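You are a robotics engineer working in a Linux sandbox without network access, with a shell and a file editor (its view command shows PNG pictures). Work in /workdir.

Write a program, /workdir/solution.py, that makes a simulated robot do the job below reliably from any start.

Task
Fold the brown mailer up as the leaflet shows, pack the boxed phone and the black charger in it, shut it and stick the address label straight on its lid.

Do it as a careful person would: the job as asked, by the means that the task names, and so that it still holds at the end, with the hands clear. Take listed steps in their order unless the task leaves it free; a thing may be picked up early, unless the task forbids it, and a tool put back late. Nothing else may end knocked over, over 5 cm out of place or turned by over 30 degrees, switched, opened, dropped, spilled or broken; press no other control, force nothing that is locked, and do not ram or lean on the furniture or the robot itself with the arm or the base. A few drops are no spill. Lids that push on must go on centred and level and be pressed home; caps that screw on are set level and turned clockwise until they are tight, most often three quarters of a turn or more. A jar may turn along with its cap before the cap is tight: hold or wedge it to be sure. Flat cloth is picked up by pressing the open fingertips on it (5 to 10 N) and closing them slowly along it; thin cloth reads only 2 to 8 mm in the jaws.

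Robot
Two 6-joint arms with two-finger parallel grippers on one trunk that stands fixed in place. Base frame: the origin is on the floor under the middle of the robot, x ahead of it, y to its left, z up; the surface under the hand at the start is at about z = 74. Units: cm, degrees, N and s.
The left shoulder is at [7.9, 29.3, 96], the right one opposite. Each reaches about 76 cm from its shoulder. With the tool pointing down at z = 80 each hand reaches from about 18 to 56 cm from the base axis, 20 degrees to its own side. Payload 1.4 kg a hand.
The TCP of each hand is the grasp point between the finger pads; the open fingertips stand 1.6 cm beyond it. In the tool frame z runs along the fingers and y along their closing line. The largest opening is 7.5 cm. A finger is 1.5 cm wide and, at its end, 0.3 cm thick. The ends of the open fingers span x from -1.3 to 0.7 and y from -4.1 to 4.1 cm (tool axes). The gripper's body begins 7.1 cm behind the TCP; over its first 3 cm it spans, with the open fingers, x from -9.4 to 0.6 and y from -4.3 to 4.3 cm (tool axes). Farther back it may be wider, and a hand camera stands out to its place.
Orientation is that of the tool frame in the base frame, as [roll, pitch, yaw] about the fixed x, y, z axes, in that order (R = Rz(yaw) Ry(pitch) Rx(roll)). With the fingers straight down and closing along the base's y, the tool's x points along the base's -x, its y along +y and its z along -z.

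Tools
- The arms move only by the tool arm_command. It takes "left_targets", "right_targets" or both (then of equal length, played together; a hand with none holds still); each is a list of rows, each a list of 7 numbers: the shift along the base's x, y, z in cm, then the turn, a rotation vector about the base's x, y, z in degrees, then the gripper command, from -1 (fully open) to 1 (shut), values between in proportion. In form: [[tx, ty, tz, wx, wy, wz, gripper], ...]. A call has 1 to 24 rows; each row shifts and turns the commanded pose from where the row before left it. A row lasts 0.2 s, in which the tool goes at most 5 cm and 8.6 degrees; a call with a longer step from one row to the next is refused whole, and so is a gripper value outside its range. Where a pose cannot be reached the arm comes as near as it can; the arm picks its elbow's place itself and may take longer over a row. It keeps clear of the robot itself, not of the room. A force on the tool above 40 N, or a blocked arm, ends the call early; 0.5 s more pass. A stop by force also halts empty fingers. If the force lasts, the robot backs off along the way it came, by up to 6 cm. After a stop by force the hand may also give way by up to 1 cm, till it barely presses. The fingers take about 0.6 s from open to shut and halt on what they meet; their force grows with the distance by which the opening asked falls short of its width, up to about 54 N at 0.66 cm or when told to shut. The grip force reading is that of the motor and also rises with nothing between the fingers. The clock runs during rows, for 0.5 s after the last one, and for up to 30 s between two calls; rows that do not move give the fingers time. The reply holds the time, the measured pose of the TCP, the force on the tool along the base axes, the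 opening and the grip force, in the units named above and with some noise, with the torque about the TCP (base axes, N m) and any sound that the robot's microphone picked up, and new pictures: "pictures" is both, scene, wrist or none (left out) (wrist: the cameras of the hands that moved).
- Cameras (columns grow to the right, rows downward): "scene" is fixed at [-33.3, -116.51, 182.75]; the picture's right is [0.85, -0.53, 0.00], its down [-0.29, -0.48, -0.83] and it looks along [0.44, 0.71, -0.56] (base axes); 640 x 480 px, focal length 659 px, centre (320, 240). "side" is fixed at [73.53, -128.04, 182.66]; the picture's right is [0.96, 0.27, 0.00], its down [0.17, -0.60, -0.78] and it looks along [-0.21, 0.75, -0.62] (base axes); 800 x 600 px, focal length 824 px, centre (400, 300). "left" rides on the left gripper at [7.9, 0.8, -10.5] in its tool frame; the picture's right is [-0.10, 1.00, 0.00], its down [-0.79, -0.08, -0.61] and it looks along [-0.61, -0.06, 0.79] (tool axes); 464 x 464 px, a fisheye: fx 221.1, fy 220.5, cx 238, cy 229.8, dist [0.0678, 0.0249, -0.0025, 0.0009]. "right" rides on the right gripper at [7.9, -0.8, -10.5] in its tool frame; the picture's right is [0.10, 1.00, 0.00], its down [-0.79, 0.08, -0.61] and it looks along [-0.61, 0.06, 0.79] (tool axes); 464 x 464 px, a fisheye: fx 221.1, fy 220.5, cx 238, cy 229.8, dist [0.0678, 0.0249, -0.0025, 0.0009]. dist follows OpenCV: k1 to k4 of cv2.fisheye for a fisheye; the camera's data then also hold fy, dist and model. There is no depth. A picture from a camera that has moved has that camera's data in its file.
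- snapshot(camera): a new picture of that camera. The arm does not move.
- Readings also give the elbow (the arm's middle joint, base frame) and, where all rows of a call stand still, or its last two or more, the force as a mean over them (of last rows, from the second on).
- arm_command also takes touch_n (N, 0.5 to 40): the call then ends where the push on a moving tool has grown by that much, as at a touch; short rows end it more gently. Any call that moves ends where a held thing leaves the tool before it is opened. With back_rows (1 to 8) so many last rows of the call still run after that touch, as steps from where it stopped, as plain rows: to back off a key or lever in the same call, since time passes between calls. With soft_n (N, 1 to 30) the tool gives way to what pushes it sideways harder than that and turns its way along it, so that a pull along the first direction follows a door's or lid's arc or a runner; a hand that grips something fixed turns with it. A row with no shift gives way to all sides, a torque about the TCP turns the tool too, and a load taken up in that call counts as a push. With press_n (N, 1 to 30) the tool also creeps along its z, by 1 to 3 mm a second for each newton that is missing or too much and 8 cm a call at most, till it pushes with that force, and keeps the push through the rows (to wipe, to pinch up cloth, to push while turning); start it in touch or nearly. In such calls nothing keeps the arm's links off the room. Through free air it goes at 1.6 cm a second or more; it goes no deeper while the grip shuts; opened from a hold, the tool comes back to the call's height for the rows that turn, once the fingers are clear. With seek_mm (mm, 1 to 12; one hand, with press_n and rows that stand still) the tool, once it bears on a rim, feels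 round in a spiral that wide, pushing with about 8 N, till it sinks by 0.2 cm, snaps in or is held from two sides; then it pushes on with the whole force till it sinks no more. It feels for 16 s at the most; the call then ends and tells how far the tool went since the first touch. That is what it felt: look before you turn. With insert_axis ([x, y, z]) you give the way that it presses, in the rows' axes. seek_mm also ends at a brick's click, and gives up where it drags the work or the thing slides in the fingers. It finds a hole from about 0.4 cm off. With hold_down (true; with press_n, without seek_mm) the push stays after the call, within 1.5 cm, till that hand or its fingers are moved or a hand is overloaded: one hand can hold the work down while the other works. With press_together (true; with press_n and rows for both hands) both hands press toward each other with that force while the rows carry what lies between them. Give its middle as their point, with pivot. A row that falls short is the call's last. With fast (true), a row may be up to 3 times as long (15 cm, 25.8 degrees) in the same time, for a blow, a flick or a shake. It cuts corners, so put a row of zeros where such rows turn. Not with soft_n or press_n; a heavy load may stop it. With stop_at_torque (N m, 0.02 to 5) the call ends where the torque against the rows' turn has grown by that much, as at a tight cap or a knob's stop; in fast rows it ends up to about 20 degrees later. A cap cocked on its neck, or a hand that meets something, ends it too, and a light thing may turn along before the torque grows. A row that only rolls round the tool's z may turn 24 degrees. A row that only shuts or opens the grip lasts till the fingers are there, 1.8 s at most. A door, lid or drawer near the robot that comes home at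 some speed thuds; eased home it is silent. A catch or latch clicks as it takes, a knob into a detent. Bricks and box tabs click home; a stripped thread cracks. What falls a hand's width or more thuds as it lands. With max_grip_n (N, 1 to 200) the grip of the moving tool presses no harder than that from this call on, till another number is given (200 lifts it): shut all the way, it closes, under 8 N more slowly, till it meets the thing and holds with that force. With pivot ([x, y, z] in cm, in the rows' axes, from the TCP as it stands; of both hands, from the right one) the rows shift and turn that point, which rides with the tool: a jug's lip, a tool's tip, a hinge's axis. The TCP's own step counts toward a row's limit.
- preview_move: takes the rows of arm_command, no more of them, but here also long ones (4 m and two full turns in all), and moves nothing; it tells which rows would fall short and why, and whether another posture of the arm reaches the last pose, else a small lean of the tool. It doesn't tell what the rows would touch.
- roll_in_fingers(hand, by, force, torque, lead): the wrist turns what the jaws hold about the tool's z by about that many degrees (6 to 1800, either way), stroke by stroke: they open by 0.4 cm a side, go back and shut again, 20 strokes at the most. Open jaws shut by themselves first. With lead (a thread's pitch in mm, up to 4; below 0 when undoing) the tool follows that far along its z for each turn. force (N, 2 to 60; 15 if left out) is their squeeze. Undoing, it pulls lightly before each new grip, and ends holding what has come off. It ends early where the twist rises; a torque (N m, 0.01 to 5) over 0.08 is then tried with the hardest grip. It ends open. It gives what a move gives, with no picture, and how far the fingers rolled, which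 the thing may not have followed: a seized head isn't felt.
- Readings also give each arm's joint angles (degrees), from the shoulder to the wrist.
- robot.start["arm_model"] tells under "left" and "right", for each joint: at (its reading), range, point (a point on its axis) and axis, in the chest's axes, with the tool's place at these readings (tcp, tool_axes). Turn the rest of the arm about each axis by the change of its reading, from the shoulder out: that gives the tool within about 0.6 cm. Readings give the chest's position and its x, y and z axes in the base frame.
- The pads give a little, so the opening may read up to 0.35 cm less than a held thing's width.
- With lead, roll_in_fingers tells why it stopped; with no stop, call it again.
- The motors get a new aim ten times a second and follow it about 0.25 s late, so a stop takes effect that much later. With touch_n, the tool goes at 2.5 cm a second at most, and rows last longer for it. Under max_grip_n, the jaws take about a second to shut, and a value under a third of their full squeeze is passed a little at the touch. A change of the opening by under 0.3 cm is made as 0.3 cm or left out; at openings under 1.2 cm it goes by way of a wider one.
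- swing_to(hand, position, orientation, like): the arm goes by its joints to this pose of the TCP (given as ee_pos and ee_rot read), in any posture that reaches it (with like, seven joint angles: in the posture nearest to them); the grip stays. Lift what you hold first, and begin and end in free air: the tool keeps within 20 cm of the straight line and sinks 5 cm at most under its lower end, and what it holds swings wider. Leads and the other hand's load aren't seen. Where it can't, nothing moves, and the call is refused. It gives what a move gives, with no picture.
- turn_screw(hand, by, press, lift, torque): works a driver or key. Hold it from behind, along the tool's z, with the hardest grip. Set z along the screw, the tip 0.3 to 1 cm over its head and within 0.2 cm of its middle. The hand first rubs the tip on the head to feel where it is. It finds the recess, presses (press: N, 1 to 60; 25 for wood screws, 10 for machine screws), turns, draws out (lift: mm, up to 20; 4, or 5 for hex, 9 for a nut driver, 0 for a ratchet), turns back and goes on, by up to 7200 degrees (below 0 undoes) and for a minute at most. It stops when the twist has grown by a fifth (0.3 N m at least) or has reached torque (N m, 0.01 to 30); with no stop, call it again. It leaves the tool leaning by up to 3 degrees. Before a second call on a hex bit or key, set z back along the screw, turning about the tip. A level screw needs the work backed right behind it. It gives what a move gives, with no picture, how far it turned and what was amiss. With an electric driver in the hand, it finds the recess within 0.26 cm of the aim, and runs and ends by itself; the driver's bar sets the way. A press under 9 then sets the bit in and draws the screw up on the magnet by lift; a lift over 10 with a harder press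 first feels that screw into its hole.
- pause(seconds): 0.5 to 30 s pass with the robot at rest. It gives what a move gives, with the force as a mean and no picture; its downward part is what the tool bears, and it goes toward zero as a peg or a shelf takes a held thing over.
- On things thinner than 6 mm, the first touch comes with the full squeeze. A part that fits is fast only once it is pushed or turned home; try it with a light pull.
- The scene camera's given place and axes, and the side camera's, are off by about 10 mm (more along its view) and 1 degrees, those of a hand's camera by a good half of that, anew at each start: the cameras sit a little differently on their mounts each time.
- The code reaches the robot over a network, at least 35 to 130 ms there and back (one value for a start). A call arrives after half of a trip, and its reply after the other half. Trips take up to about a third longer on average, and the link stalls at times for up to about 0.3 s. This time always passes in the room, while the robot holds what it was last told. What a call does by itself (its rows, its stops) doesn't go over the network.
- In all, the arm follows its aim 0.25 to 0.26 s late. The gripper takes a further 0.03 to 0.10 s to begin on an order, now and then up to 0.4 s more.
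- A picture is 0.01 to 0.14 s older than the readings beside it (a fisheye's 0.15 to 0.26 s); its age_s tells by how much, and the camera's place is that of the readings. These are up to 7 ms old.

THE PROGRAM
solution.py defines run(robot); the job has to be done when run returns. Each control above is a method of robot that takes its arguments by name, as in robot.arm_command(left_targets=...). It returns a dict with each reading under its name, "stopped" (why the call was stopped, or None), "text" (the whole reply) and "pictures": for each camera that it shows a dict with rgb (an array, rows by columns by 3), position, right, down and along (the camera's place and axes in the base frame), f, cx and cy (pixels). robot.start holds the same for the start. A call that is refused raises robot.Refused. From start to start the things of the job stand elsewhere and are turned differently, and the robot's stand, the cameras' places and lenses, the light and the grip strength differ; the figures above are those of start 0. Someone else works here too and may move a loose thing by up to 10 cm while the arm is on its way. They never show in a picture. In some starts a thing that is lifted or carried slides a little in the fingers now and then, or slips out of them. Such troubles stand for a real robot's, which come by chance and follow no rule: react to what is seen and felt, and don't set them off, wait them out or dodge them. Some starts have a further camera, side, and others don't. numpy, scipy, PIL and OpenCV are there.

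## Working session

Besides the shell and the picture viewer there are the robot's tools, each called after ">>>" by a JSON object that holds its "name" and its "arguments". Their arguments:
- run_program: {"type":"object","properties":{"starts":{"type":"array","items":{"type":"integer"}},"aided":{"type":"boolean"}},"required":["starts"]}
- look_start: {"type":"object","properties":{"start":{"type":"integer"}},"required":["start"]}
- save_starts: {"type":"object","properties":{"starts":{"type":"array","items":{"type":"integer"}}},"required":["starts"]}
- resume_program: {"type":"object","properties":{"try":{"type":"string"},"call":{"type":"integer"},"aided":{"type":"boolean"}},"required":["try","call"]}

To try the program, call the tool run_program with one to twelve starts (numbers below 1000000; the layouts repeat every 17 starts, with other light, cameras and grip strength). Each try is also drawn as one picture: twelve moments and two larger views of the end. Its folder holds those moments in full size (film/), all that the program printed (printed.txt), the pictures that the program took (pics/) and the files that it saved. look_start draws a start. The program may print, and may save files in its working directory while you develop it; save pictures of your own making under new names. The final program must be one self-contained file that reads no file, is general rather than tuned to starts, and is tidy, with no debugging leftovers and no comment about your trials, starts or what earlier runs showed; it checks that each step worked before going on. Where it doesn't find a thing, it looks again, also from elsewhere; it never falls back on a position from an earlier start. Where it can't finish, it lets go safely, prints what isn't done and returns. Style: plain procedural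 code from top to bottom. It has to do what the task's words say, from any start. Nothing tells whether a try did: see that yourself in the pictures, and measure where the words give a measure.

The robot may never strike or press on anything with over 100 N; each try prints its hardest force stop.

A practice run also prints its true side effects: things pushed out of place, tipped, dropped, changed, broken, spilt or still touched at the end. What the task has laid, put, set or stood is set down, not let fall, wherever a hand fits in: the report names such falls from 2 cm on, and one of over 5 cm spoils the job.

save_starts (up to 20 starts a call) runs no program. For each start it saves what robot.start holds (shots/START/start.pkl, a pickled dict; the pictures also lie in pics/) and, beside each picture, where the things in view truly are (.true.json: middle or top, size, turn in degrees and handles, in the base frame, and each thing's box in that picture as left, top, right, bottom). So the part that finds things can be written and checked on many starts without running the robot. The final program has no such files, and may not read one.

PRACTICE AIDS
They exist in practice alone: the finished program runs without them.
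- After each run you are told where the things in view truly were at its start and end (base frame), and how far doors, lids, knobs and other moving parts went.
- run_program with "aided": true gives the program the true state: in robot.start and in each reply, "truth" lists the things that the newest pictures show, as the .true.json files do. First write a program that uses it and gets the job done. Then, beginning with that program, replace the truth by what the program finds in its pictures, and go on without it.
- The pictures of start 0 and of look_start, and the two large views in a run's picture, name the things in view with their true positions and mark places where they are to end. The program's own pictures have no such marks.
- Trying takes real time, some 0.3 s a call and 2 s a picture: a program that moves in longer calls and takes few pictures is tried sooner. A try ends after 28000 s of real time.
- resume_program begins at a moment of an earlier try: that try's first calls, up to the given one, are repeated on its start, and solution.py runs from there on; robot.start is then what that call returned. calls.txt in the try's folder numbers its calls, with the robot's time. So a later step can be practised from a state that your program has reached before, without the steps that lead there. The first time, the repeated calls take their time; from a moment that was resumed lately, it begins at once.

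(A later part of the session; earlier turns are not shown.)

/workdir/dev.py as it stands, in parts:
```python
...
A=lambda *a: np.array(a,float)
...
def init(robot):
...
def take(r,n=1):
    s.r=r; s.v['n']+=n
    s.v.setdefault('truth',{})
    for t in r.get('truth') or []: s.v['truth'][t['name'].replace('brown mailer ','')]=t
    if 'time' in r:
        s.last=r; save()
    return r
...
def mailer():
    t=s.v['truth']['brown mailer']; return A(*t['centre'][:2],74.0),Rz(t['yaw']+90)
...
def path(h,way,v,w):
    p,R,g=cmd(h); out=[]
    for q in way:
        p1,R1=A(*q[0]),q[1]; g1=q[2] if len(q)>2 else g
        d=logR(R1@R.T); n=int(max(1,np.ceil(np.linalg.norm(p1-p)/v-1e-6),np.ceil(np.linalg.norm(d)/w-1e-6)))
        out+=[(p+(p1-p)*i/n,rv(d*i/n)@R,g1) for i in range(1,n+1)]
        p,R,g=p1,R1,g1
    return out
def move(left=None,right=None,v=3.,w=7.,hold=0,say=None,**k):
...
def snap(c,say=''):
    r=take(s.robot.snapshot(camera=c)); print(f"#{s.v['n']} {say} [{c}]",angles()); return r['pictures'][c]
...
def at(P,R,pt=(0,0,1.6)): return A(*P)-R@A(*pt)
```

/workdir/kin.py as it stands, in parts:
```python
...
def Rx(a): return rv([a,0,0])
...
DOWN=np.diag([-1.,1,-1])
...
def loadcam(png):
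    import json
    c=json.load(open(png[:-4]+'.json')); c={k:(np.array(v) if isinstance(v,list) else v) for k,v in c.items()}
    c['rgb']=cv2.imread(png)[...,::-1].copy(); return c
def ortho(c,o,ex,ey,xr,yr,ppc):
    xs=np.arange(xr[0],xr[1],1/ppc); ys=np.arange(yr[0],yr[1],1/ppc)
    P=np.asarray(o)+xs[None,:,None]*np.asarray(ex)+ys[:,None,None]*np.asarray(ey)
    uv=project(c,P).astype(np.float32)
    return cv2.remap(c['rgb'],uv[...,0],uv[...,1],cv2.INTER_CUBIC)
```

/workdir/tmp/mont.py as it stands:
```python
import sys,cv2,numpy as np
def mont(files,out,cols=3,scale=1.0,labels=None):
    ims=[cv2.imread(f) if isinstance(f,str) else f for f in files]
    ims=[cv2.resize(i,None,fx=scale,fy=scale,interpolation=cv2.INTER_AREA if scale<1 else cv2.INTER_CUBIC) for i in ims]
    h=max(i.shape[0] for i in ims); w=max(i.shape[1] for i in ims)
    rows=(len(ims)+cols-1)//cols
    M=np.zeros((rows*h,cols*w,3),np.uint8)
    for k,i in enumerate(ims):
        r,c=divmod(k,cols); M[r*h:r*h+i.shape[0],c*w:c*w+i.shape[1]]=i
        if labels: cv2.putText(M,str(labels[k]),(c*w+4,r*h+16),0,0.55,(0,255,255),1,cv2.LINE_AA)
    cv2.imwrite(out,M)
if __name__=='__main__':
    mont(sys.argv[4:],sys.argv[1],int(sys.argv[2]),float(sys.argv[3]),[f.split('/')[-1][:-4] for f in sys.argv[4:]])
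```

View /workdir/tmp/a.png

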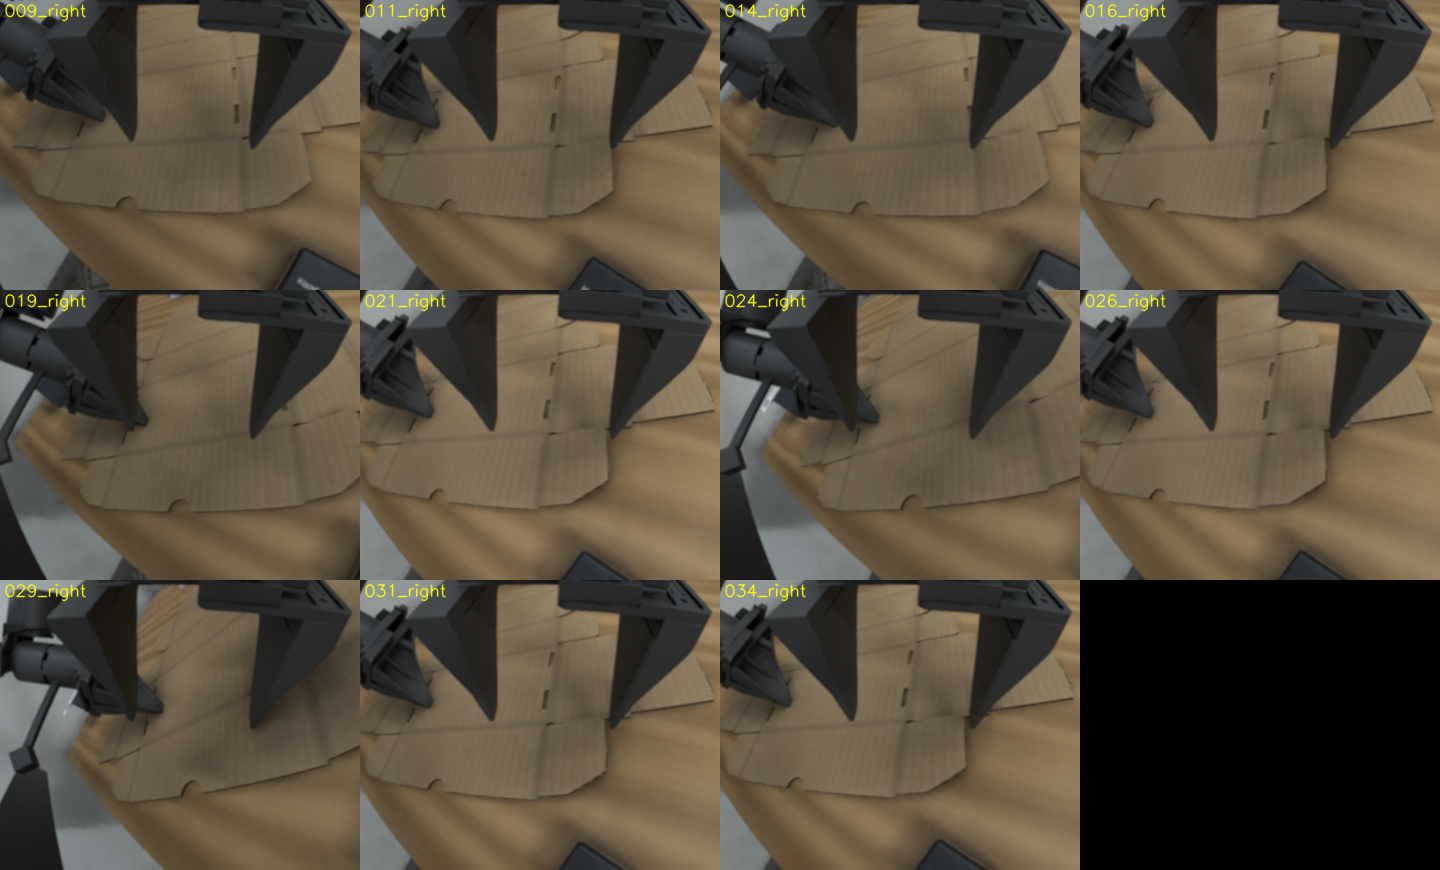

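```bash
cd /workdir; echo 011 > resume_from; cat > solution.py <<'E'
import sys; sys.path.insert(0,'/workdir')
from dev import *
def run(robot):
    init(robot)
    o,M=mailer()
    W=lambda u,v,z: o+M@A(u,v,z)
    tip=(0,-3.75,1.6)
    def pt(d,z,th=25):
        R=M@Rx(th)@DOWN
        return (at(W(-8.3,-9.53-d,z),R,tip),R,-1)
    def arc(f,r,th=25): return pt(r*np.cos(np.radians(f)),r*np.sin(np.radians(f)),th)
    for top in (70,100,130,160,190):
        a=[pt(6.5,3),pt(6.5,-0.3),pt(2.5,-0.3)] if top==70 else [arc(10,4.5)]
        move(right=a+[arc(f,3.6,25) for f in range(30,top+1,10)],v=0.8,say=top); snap('right')
        move(right=[arc(f,4) for f in range(top,20,-20)]+[arc(15,6)],v=1.5); snap('right','rel')
    take(robot.pause(seconds=30)); snap('right','later')
E
```

```text
(no output)
```

>>> {"name": "resume_program", "arguments": {"try": "011_start0", "call": 9, "aided": true}}

```text
start 0: the program ran to its end; ended at 75 s after 22 calls; force stops 0; side effects: parcel is still touched; picture: runs/012_start0/film.png
truly, at the start (base frame, cm): brown mailer middle [36.8, 4.6, 74.1], turned -67.0 degrees; boxed phone middle [41.8, -31.6, 74.8], turned -22.0 degrees; brown mailer inside top [37.1, 4.8, 74.3], turned -67.0 degrees; black charger middle [25.6, -16.5, 75.0], turned -101.0 degrees; address label middle [35.1, 44.9, 81.5], turned -98.0 degrees; brown mailer left outer wall middle [31.7, 16.7, 74.1], turned to -0.0 degrees (shut 90.0, open 0.0); brown mailer right front ear middle [33.5, -9.6, 74.1], turned to -0.0 degrees (shut 90.0, open 0.0); brown mailer left back ear middle [40.0, 18.9, 74.1], turned to 0.0 degrees (shut 90.0, open 0.0); brown mailer left wall top middle [30.3, 20.0, 74.1], turned to 0.0 degrees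 (shut 90.0, open 0.0); brown mailer left inner wall middle [29.0, 23.3, 74.1], turned to 0.0 degrees (shut 90.0, open 0.0); brown mailer left front ear middle [24.3, 12.3, 74.1], turned to -0.0 degrees (shut 90.0, open 0.0); brown mailer back wall middle [44.8, 8.0, 74.1], turned to -0.0 degrees (shut 90.0, open 0.0); brown mailer right outer wall middle [41.8, -7.4, 74.1], turned to -0.0 degrees (shut 90.0, open 0.0); brown mailer right wall top middle [43.2, -10.8, 74.1], turned to 0.0 degrees (shut 90.0, open 0.0); brown mailer left lid wing middle [48.3, 21.5, 74.1], turned to 0.0 degrees (shut 90.0, open 0.0); brown mailer right inner wall middle [44.6, -14.0, 74.1], turned to 0.0 degrees (shut 90.0, open 0.0)
truly, at the end (base frame, cm): brown mailer middle [36.8, 3.6, 74.1], turned -70.0 degrees; boxed phone middle [41.8, -31.6, 74.8], turned -22.0 degrees; brown mailer inside top [37.2, 3.8, 74.3], turned -70.0 degrees; black charger middle [25.6, -16.5, 75.0], turned -101.0 degrees; address label middle [35.1, 44.9, 81.5], turned -98.0 degrees; brown mailer right front ear middle [32.0, -8.1, 76.5], turned to 91.5 degrees (shut 90.0, open 0.0); brown mailer left outer wall middle [32.3, 15.9, 74.2], turned to 0.0 degrees (shut 90.0, open 0.0); brown mailer left front ear middle [24.7, 11.9, 74.2], turned to 0.0 degrees (shut 90.0, open 0.0); brown mailer right outer wall middle [41.3, -8.7, 74.2], turned to 0.0 degrees (shut 90.0, open 0.0); brown mailer front wall middle [28.7, 0.7, 74.1], turned to 0.0 degrees (shut 90.0, open 0.0); brown mailer right wall top middle [42.5, -12.0, 74.2], turned to -0.0 degrees (shut 90.0, open 0.0); brown mailer left wall top middle [31.1, 19.3, 74.2], turned to -0.0 degrees (shut 90.0, open 0.0); brown mailer left back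 ear middle [40.7, 17.7, 74.2], turned to 0.0 degrees (shut 90.0, open 0.0); brown mailer right inner wall middle [43.7, -15.4, 74.2], turned to -0.0 degrees (shut 90.0, open 0.0); brown mailer back wall middle [44.9, 6.6, 74.1], turned to 0.0 degrees (shut 90.0, open 0.0); brown mailer left inner wall middle [29.8, 22.6, 74.2], turned to -0.0 degrees (shut 90.0, open 0.0)
truly, parts that move: brown mailer left outer wall turns from 90 (shut) to 0 (open) degrees: -0 at the start, -0 to -0 on the way, 0 at the end; brown mailer right front ear turns from 90 (shut) to 0 (open) degrees: -0 at the start, -0 to 172 on the way, 91.5 at the end; brown mailer left back ear turns from 90 (shut) to 0 (open) degrees: 0 at the start, 0 to 0 on the way, 0 at the end; brown mailer left wall top turns from 90 (shut) to 0 (open) degrees: 0 at the start, 0 to 0 on the way, -0 at the end; brown mailer left inner wall turns from 90 (shut) to 0 (open) degrees: 0 at the start, 0 to 0 on the way, -0 at the end; brown mailer left front ear turns from 90 (shut) to 0 (open) degrees: -0 at the start, -0 to -0 on the way, 0 at the end; brown mailer back wall turns from 90 (shut) to 0 (open) degrees: -0 at the start, -0 to -0 on the way, 0 at the end; brown mailer right outer wall turns from 90 (shut) to 0 (open) degrees: -0 at the start, -0 to -0 on the way, 0 at the end
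resumed 12.3 12.3
#9 70 r lag [ 0.17 -1.06 -0.76] [-2. -0. -0.] F [ 2. -2. -0.] w 7.49 
#10  [right] M=(36.8, 3.7, 74.1, -70.0, 0) bw=0 fw=0 lbe=0 lfe=0 liw=0 low=0 lwt=0 rfe=51 riw=0 row=0 rwt=0
#12 rel [right] M=(36.8, 3.7, 74.1, -70.0, 0) bw=0 fw=0 lbe=0 lfe=0 liw=0 low=0 lwt=0 rfe=23 riw=0 row=0 rwt=0
#13 100 r lag [ 0.25 -1.22 -0.47] [-2. -1. -0.] F [ 0. -2. -0.] w 7.49 
#14  [right] M=(36.8, 3.7, 74.1, -70.0, 0) bw=0 fw=0 lbe=0 lfe=0 liw=0 low=0 lwt=0 rfe=72 riw=0 row=0 rwt=0
#16 rel [right] M=(36.8, 3.7, 74.1, -70.0, 0) bw=0 fw=0 lbe=0 lfe=0 liw=0 low=0 lwt=0 rfe=35 riw=0 row=0 rwt=0
#17 130 r lag [-0.16 -0.77  0.13] [-1.  0. -0.] F [-2. -3.  1.] w 7.49 
#18  [right] M=(36.8, 3.7, 74.1, -70.0, 0) bw=0 fw=0 lbe=0 lfe=0 liw=0 low=0 lwt=0 rfe=115 riw=0 row=0 rwt=0
#20 rel [right] M=(36.8, 3.7, 74.1, -70.0, 0) bw=0 fw=0 lbe=0 lfe=0 liw=0 low=0 lwt=0 rfe=58 riw=0 row=0 rwt=0
#21 160 r lag [-0.18 -0.38  0.35] [-1.  0. -0.] F [-1. -1.  2.] w 7.49 
#22  [right] M=(36.8, 3.7, 74.1, -70.0, 0) bw=0 fw=0 lbe=0 lfe=0 liw=0 low=0 lwt=0 rfe=151 riw=0 row=0 rwt=0
#24 rel [right] M=(36.8, 3.7, 74.1, -70.0, 0) bw=0 fw=0 lbe=0 lfe=0 liw=0 low=0 lwt=0 rfe=78 riw=0 row=0 rwt=0
#25 190 r lag [-0.13 -0.17  1.26] [-0.  0. -0.] F [-1. -2.  8.] w 7.49 
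#26  [right] M=(36.8, 3.7, 74.1, -70.0, 0) bw=0 fw=0 lbe=0 lfe=0 liw=0 low=0 lwt=0 rfe=172 riw=0 row=0 rwt=0
#28 rel [right] M=(36.8, 3.7, 74.1, -70.0, 0) bw=0 fw=0 lbe=0 lfe=0 liw=0 low=0 lwt=0 rfe=92 riw=0 row=0 rwt=0
#30 later [right] M=(36.8, 3.6, 74.1, -70.0, 0) bw=0 fw=0 lbe=0 lfe=0 liw=0 low=0 lwt=0 rfe=92 riw=0 row=0 rwt=0
```

```bash
cd /workdir
cat > tmp/t2.py <<'E'
import sys,json,glob; sys.path[:0]=['.','tmp']
from kin import *; from mont import mont
out=[]
for s in range(17):
    best=None
    acc=None
    ims=[]
    for cn in ('scene','side'):
        c=loadcam(f'shots/{s}/pics/000_{cn}.png')
        ims.append(ortho(c,[0,0,74],[0,-1,0],[-1,0,0],(-62,55),(-85,0),3.2))
    a,b=[i.astype(int) for i in ims]
    sat=lambda i:(i.max(2)-i.min(2))
    im=np.where((sat(a)>sat(b)-8)[...,None]&(a.sum(2)>0)[...,None],a,b).astype(np.uint8)[...,::-1].copy()
    for x in (10,20,30,60): cv2.line(im,(0,int((85-x)*3.2)),(30,int((85-x)*3.2)),(0,255,0),1)
    cv2.line(im,(int(62*3.2),260),(int(62*3.2),272),(0,255,0),1)
    out.append(im)
mont(out,'tmp/a.png',5,1,list(range(17)))
E
python3 tmp/t2.py
```

```text
(no output)
```

View /workdir/tmp/a.png

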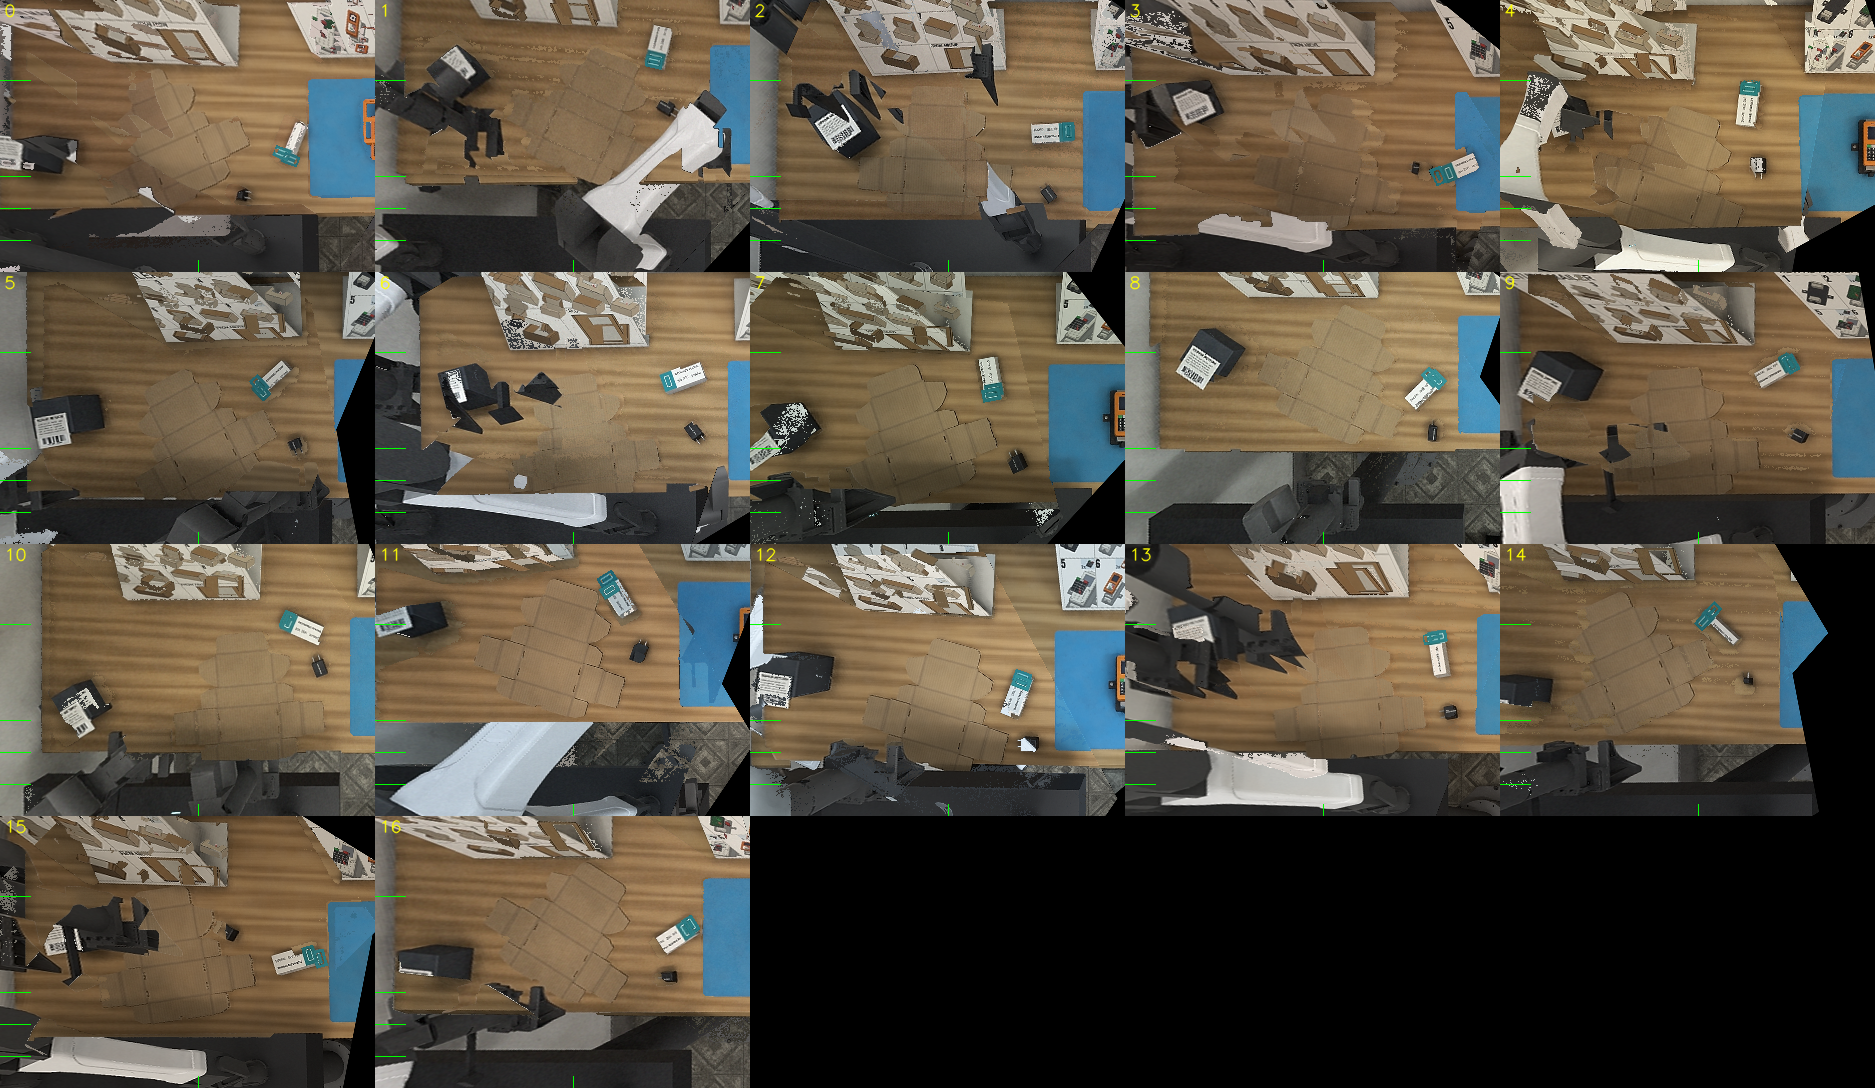

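```bash
cd /workdir; ls; cat dev.py; cat kin.py
```

```text
__pycache__
dev.py
kin.py
pics
resume_from
runs
shots
solution.py
start0
tmp
import sys,os,pickle,glob,re
sys.path.insert(0,'/workdir')
from kin import *
np.set_printoptions(precision=2,suppress=True,linewidth=200)
A=lambda *a: np.array(a,float)
H=('left','right')
class S: pass
s=S()
def init(robot):
    s.robot=robot; s.r=robot.start; s.log={}; s.truth={}
    t=robot.start['time']
    if t>0:
        src=open('/workdir/resume_from').read().strip()
        s.log=pickle.load(open(glob.glob(f'/workdir/runs/{src}*/state.pkl')[0],'rb'))
        k=min(s.log,key=lambda x:abs(x-t)); s.v=pickle.loads(s.log[k]); s.log={a:b for a,b in s.log.items() if a<=k}
        print('resumed',t,k)
    else:
        st=robot.start
        s.v={'cmd':{h:[A(*st[h+'_ee_pos']),eul(st[h+'_ee_rot']),-1.] for h in H},'model':st['arm_model'],'n':0}
    s.arm={h:Arm(s.v['model'][h]) for h in H}
    take(robot.start,0)
def take(r,n=1):
    s.r=r; s.v['n']+=n
    s.v.setdefault('truth',{})
    for t in r.get('truth') or []: s.v['truth'][t['name'].replace('brown mailer ','')]=t
    if 'time' in r:
        s.last=r; save()
    return r
def save():
    s.log[s.last['time']]=pickle.dumps(s.v); pickle.dump(s.log,open('state.pkl','wb'))
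def meas(h): return A(*s.last[h+'_ee_pos']),eul(s.last[h+'_ee_rot'])
def cmd(h): return s.v['cmd'][h]
def mailer():
    t=s.v['truth']['brown mailer']; return A(*t['centre'][:2],74.0),Rz(t['yaw']+90)
def angles():
    ab=lambda n:''.join(w[0] for w in n.replace('brown mailer ','').split())
    out={}
    for t in s.r.get('truth') or []:
        if 'now' in t: out[ab(t['name'])]=round(t['now'])
        elif t['name']=='brown mailer': out['M']=(*t['centre'],t['yaw'],t['tilt'])
    return ' '.join(f'{k}={v}' for k,v in sorted(out.items()))
def path(h,way,v,w):
    p,R,g=cmd(h); out=[]
    for q in way:
        p1,R1=A(*q[0]),q[1]; g1=q[2] if len(q)>2 else g
        d=logR(R1@R.T); n=int(max(1,np.ceil(np.linalg.norm(p1-p)/v-1e-6),np.ceil(np.linalg.norm(d)/w-1e-6)))
        out+=[(p+(p1-p)*i/n,rv(d*i/n)@R,g1) for i in range(1,n+1)]
        p,R,g=p1,R1,g1
    return out
def move(left=None,right=None,v=3.,w=7.,hold=0,say=None,**k):
    P={h:path(h,x if isinstance(x,list) else [x],v,w) for h,x in (('left',left),('right',right)) if x is not None}
    n=max(len(x) for x in P.values())+hold
    for h in P: P[h]+= [P[h][-1]]*(n-len(P[h]))
    pic=k.pop('pictures',None)
    for i in range(0,n,24):
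        a={}
        for h in P:
            p,R,g=cmd(h); rows=[]
            for p1,R1,g1 in P[h][i:i+24]:
                rows.append([*map(float,p1-p),*map(float,logR(R1@R.T)),float(g1)]); p,R,g=p1,R1,g1
            a[h+'_targets']=rows; s.v['cmd'][h]=[p,R,g]
        if pic and i+24>=n: a['pictures']=pic
        r=take(s.robot.arm_command(**a,**k))
        if r['stopped']:
            print('STOP',r['stopped'])
            for h in P: s.v['cmd'][h][:2]=meas(h)
            save(); break
    if say is not None:
        for h in P: report(h,say)
    return r
def report(h,say=''):
    r=s.last; p,R=meas(h)
    print(f"#{s.v['n']} {say} {h[0]} lag",p-cmd(h)[0],logR(R@cmd(h)[1].T).round(0),'F',A(*r[h+'_contact_force']).round(0),'w',r[h+'_gripper_width'],r.get('sound',''))
def grip(h,g,n=3,**k):
    p,R,_=cmd(h); return move(**{h:(p,R,g)},hold=n-1,**k)
def snap(c,say=''):
    r=take(s.robot.snapshot(camera=c)); print(f"#{s.v['n']} {say} [{c}]",angles()); return r['pictures'][c]
def G(width): return 1-2*width/7.5
def tool(z,x):
    z=A(*z);z/=np.linalg.norm(z);x=A(*x);x-=z*(x@z);x/=np.linalg.norm(x); return np.array([x,np.cross(z,x),z]).T
def at(P,R,pt=(0,0,1.6)): return A(*P)-R@A(*pt)
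import numpy as np, cv2
from scipy.spatial.transform import Rotation as Rot
def rv(w): return Rot.from_rotvec(np.asarray(w,float),degrees=True).as_matrix()
def Rx(a): return rv([a,0,0])
def Ry(a): return rv([0,a,0])
def Rz(a): return rv([0,0,a])
def logR(R): return Rot.from_matrix(R).as_rotvec(degrees=True)
def eul(e): return Rot.from_euler('xyz',e,degrees=True).as_matrix()
DOWN=np.diag([-1.,1,-1])
class Arm:
    def __init__(s,m,chest=(0,0,96)):
        k=[0,1,3,4,5,6]
        s.at=np.array(m['at'])[k]; s.rng=np.array(m['range'])[k]; s.pt=np.array(m['point'])[k]+chest
        s.ax=np.array(m['axis'])[k]; s.ax/=np.linalg.norm(s.ax,axis=1)[:,None]
        s.tcp=np.array(m['tcp'])+chest; s.R=Rot.from_matrix(np.array(m['tool_axes']).T).as_matrix()
    def fk(s,q):
        R=np.eye(3);t=np.zeros(3);P=[];A=[]
        for i in range(6):
            P.append(R@s.pt[i]+t);A.append(R@s.ax[i])
            Q=cv2.Rodrigues(s.ax[i]*np.radians(q[i]-s.at[i]))[0]
            t=t+R@(s.pt[i]-Q@s.pt[i]);R=R@Q
        return R@s.tcp+t,R@s.R,np.array(P),np.array(A)
    def jac(s,q):
        p,R,P,A=s.fk(q); return np.vstack([np.cross(A,p-P).T,A.T])
    def ik(s,p,R,q=None,it=60):
        q=np.array(s.at if q is None else q,float)
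        for _ in range(it):
            p0,R0,P,A=s.fk(q)
            e=np.r_[p-p0,15*cv2.Rodrigues(R@R0.T)[0].ravel()]
            if np.linalg.norm(e)<0.01: break
            J=np.vstack([np.cross(A,p0-P).T,15*A.T])
            d=np.degrees(np.linalg.solve(J.T@J+0.5*np.eye(6),J.T@e))
            q=np.clip(q+d*min(1,20/np.abs(d).max()),s.rng[:,0],s.rng[:,1])
        return q,np.linalg.norm(e)
    def margin(s,q): return np.minimum(q-s.rng[:,0],s.rng[:,1]-q).min()
def camR(c): return np.array([c['right'],c['down'],c['along']],float)
def project(c,P):
    X=(np.asarray(P,float)-c['position'])@camR(c).T
    if 'dist' in c:
        r=np.hypot(X[...,0],X[...,1])+1e-9; t=np.arctan2(r,X[...,2]); k=c['dist']
        s=t*(1+k[0]*t**2+k[1]*t**4+k[2]*t**6+k[3]*t**8)/r
        return np.stack([c['cx']+c['f']*s*X[...,0],c['cy']+c['fy']*s*X[...,1]],-1)
    return np.stack([c['cx']+c['f']*X[...,0]/X[...,2],c['cy']+c['f']*X[...,1]/X[...,2]],-1)
def rays(c,uv):
    uv=np.asarray(uv,float); x=(uv[...,0]-c['cx'])/c['f']; y=(uv[...,1]-c['cy'])/c.get('fy',c['f'])
    if 'dist' in c:
        d=np.hypot(x,y)+1e-9; t=d.copy(); k=c['dist']
        for _ in range(12): t=d/(1+k[0]*t**2+k[1]*t**4+k[2]*t**6+k[3]*t**8)
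        X=np.stack([np.sin(t)*x/d,np.sin(t)*y/d,np.cos(t)],-1)
    else:
        X=np.stack([x,y,np.ones_like(x)],-1); X/=np.linalg.norm(X,axis=-1,keepdims=True)
    return X@camR(c)
def onplane(c,uv,z):
    r=rays(c,uv); return c['position']+r*((z-c['position'][2])/r[...,2])[...,None]
def loadcam(png):
    import json
    c=json.load(open(png[:-4]+'.json')); c={k:(np.array(v) if isinstance(v,list) else v) for k,v in c.items()}
    c['rgb']=cv2.imread(png)[...,::-1].copy(); return c
def ortho(c,o,ex,ey,xr,yr,ppc):
    xs=np.arange(xr[0],xr[1],1/ppc); ys=np.arange(yr[0],yr[1],1/ppc)
    P=np.asarray(o)+xs[None,:,None]*np.asarray(ex)+ys[:,None,None]*np.asarray(ey)
    uv=project(c,P).astype(np.float32)
    return cv2.remap(c['rgb'],uv[...,0],uv[...,1],cv2.INTER_CUBIC)
```

View /workdir/start0/pics/000_scene.png

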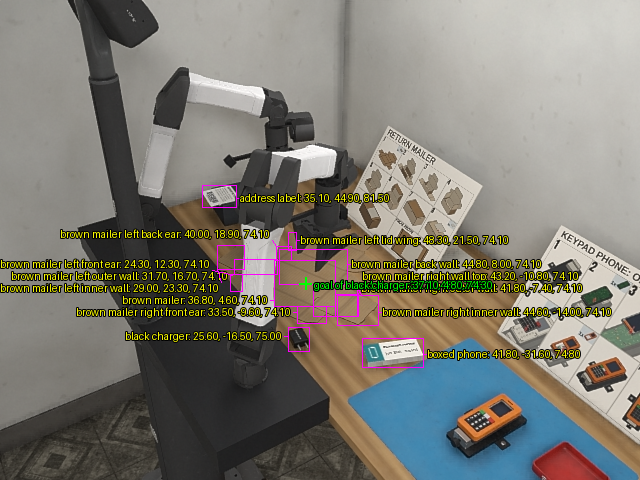

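```bash
cd /workdir; ls runs tmp pics shots/0 shots/0/pics; python3 -c "
import json
d=json.load(open('shots/0/pics/000_scene.true.json'))
for t in (d if isinstance(d,list) else d.get('things',d)): print(t)
"; cat tmp/v.py; cat tmp/t2.py
```

```text
pics:

runs:
002_start0
003_start0
004_start0
005_start0
006_start0
007_start0
008_start0
009_start0
010_start0
011_start0
012_start0

shots/0:
pics
start.pkl

shots/0/pics:
000_left.json
000_left.png
000_left.true.json
000_right.json
000_right.png
000_right.true.json
000_scene.json
000_scene.png
000_scene.true.json
000_side.json
000_side.png
000_side.true.json

tmp:
a.png
b.png
mont.py
t1.py
t2.py
v.py
{'name': 'brown mailer', 'centre': [36.8, 4.6, 74.1], 'size': [19.6, 10.8, 0.3], 'yaw': -67.0, 'tilt': 0, 'foot_top_z': [74.0, 74.3], 'box': [274, 260, 335, 306]}
{'name': 'boxed phone', 'centre': [41.8, -31.6, 74.8], 'size': [13.2, 5.8, 1.7], 'yaw': -22.0, 'tilt': 0, 'foot_top_z': [74.0, 75.7], 'box': [362, 338, 423, 367]}
{'name': 'brown mailer inside', 'top': [37.1, 4.8, 74.3], 'size': [15.2, 8.1], 'yaw': -67.0}
{'name': 'black charger', 'centre': [25.6, -16.5, 75.0], 'size': [6.6, 3.8, 2.1], 'yaw': -101.0, 'tilt': 0, 'foot_top_z': [74.0, 76.1], 'box': [288, 327, 309, 351]}
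{'name': 'address label', 'centre': [35.1, 44.9, 81.5], 'size': [9.6, 9.2, 0.0], 'yaw': -98.0, 'tilt': 0, 'foot_top_z': [81.4, 81.6], 'box': [202, 185, 236, 207]}
{'name': 'brown mailer left outer wall', 'centre': [31.7, 16.7, 74.1], 'moves': 'turns', 'axis': [0.92, 0.39, 0.0], 'pivot': [33.0, 13.7, 74.1], 'now': -0.0, 'shut_open': [90.0, 0.0], 'box': [234, 259, 277, 274]}
{'name': 'brown mailer right front ear', 'centre': [33.5, -9.6, 74.1], 'handles': [[34.6, -11.1, 74.1]], 'moves': 'turns', 'axis': [-0.92, -0.39, 0.0], 'pivot': [32.4, -7.5, 74.1], 'now': -0.0, 'shut_open': [90.0, 0.0], 'box': [297, 306, 326, 323]}
{'name': 'brown mailer left back ear', 'centre': [40.0, 18.9, 74.1], 'handles': [[39.0, 20.4, 74.1]], 'moves': 'turns', 'axis': [0.92, 0.39, 0.0], 'pivot': [41.2, 16.8, 74.1], 'now': 0.0, 'shut_open': [90.0, 0.0], 'box': [276, 246, 291, 260]}
{'name': 'brown mailer left wall top', 'centre': [30.3, 20.0, 74.1], 'moves': 'turns', 'axis': [0.92, 0.39, 0.0], 'pivot': [30.5, 19.7, 74.1], 'now': 0.0, 'shut_open': [90.0, 0.0]}
{'name': 'brown mailer left inner wall', 'centre': [29.0, 23.3, 74.1], 'handles': [[28.0, 25.5, 74.1]], 'moves': 'turns', 'axis': [0.92, 0.39, 0.0], 'pivot': [30.2, 20.3, 74.1], 'now': 0.0, 'shut_open': [90.0, 0.0], 'box': [217, 245, 244, 269]}
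{'name': 'brown mailer left front ear', 'centre': [24.3, 12.3, 74.1], 'handles': [[24.0, 14.1, 74.1]], 'moves': 'turns', 'axis': [0.92, 0.39, 0.0], 'pivot': [25.1, 10.0, 74.1], 'now': -0.0, 'shut_open': [90.0, 0.0], 'box': [230, 274, 242, 291]}
{'name': 'brown mailer back wall', 'centre': [44.8, 8.0, 74.1], 'moves': 'turns', 'axis': [0.39, -0.92, 0.0], 'pivot': [41.8, 6.7, 74.1], 'now': -0.0, 'shut_open': [90.0, 0.0], 'box': [279, 249, 347, 284]}
{'name': 'brown mailer right outer wall', 'centre': [41.8, -7.4, 74.1], 'moves': 'turns', 'axis': [-0.92, -0.39, 0.0], 'pivot': [40.6, -4.4, 74.1], 'now': -0.0, 'shut_open': [90.0, 0.0], 'box': [313, 284, 357, 316]}
{'name': 'brown mailer right wall top', 'centre': [43.2, -10.8, 74.1], 'moves': 'turns', 'axis': [-0.92, -0.39, 0.0], 'pivot': [43.1, -10.4, 74.1], 'now': 0.0, 'shut_open': [90.0, 0.0], 'box': [335, 294, 358, 316]}
{'name': 'brown mailer left lid wing', 'centre': [48.3, 21.5, 74.1], 'handles': [[48.3, 24.1, 74.1]], 'moves': 'turns', 'axis': [0.92, 0.39, 0.0], 'pivot': [49.1, 19.2, 74.1], 'now': 0.0, 'shut_open': [90.0, 0.0], 'box': [288, 232, 296, 250]}
{'name': 'brown mailer right inner wall', 'centre': [44.6, -14.0, 74.1], 'handles': [[45.5, -16.2, 74.1]], 'moves': 'turns', 'axis': [-0.92, -0.39, 0.0], 'pivot': [43.3, -11.0, 74.1], 'now': 0.0, 'shut_open': [90.0, 0.0], 'box': [337, 295, 378, 325]}
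# usage: v.py run cam cols scale [from to] [crop x0 y0 x1 y1]
import glob,cv2,sys,os
sys.path.insert(0,'/workdir/tmp')
from mont import mont
a=sys.argv
d=glob.glob(f'/workdir/runs/{a[1]}*')[0]
fs=sorted((f for c in a[2].split(',') for f in glob.glob(f'{d}/pics/*{c}.png')),key=lambda f:int(os.path.basename(f).split('_')[0]))
fs=[f for f in fs if not os.path.basename(f).startswith('000')]
if len(a)>6: fs=fs[int(a[5]):int(a[6])]
ims=[]
for f in fs:
    i=cv2.imread(f)
    if i.shape[0]==464: i=i[::-1,::-1].copy()
    if len(a)>7: x0,y0,x1,y1=map(int,a[7:11]); i=i[y0:y1,x0:x1]
    ims.append(i)
print(len(fs)); mont(ims,'/workdir/tmp/a.png',int(a[3]),float(a[4]),[os.path.basename(f)[:-4] for f in fs])
import sys,json,glob; sys.path[:0]=['.','tmp']
from kin import *; from mont import mont
out=[]
for s in range(17):
    best=None
    acc=None
    ims=[]
    for cn in ('scene','side'):
        c=loadcam(f'shots/{s}/pics/000_{cn}.png')
        ims.append(ortho(c,[0,0,74],[0,-1,0],[-1,0,0],(-62,55),(-85,0),3.2))
    a,b=[i.astype(int) for i in ims]
    sat=lambda i:(i.max(2)-i.min(2))
    im=np.where((sat(a)>sat(b)-8)[...,None]&(a.sum(2)>0)[...,None],a,b).astype(np.uint8)[...,::-1].copy()
    for x in (10,20,30,60): cv2.line(im,(0,int((85-x)*3.2)),(30,int((85-x)*3.2)),(0,255,0),1)
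    cv2.line(im,(int(62*3.2),260),(int(62*3.2),272),(0,255,0),1)
    out.append(im)
mont(out,'tmp/a.png',5,1,list(range(17)))
```

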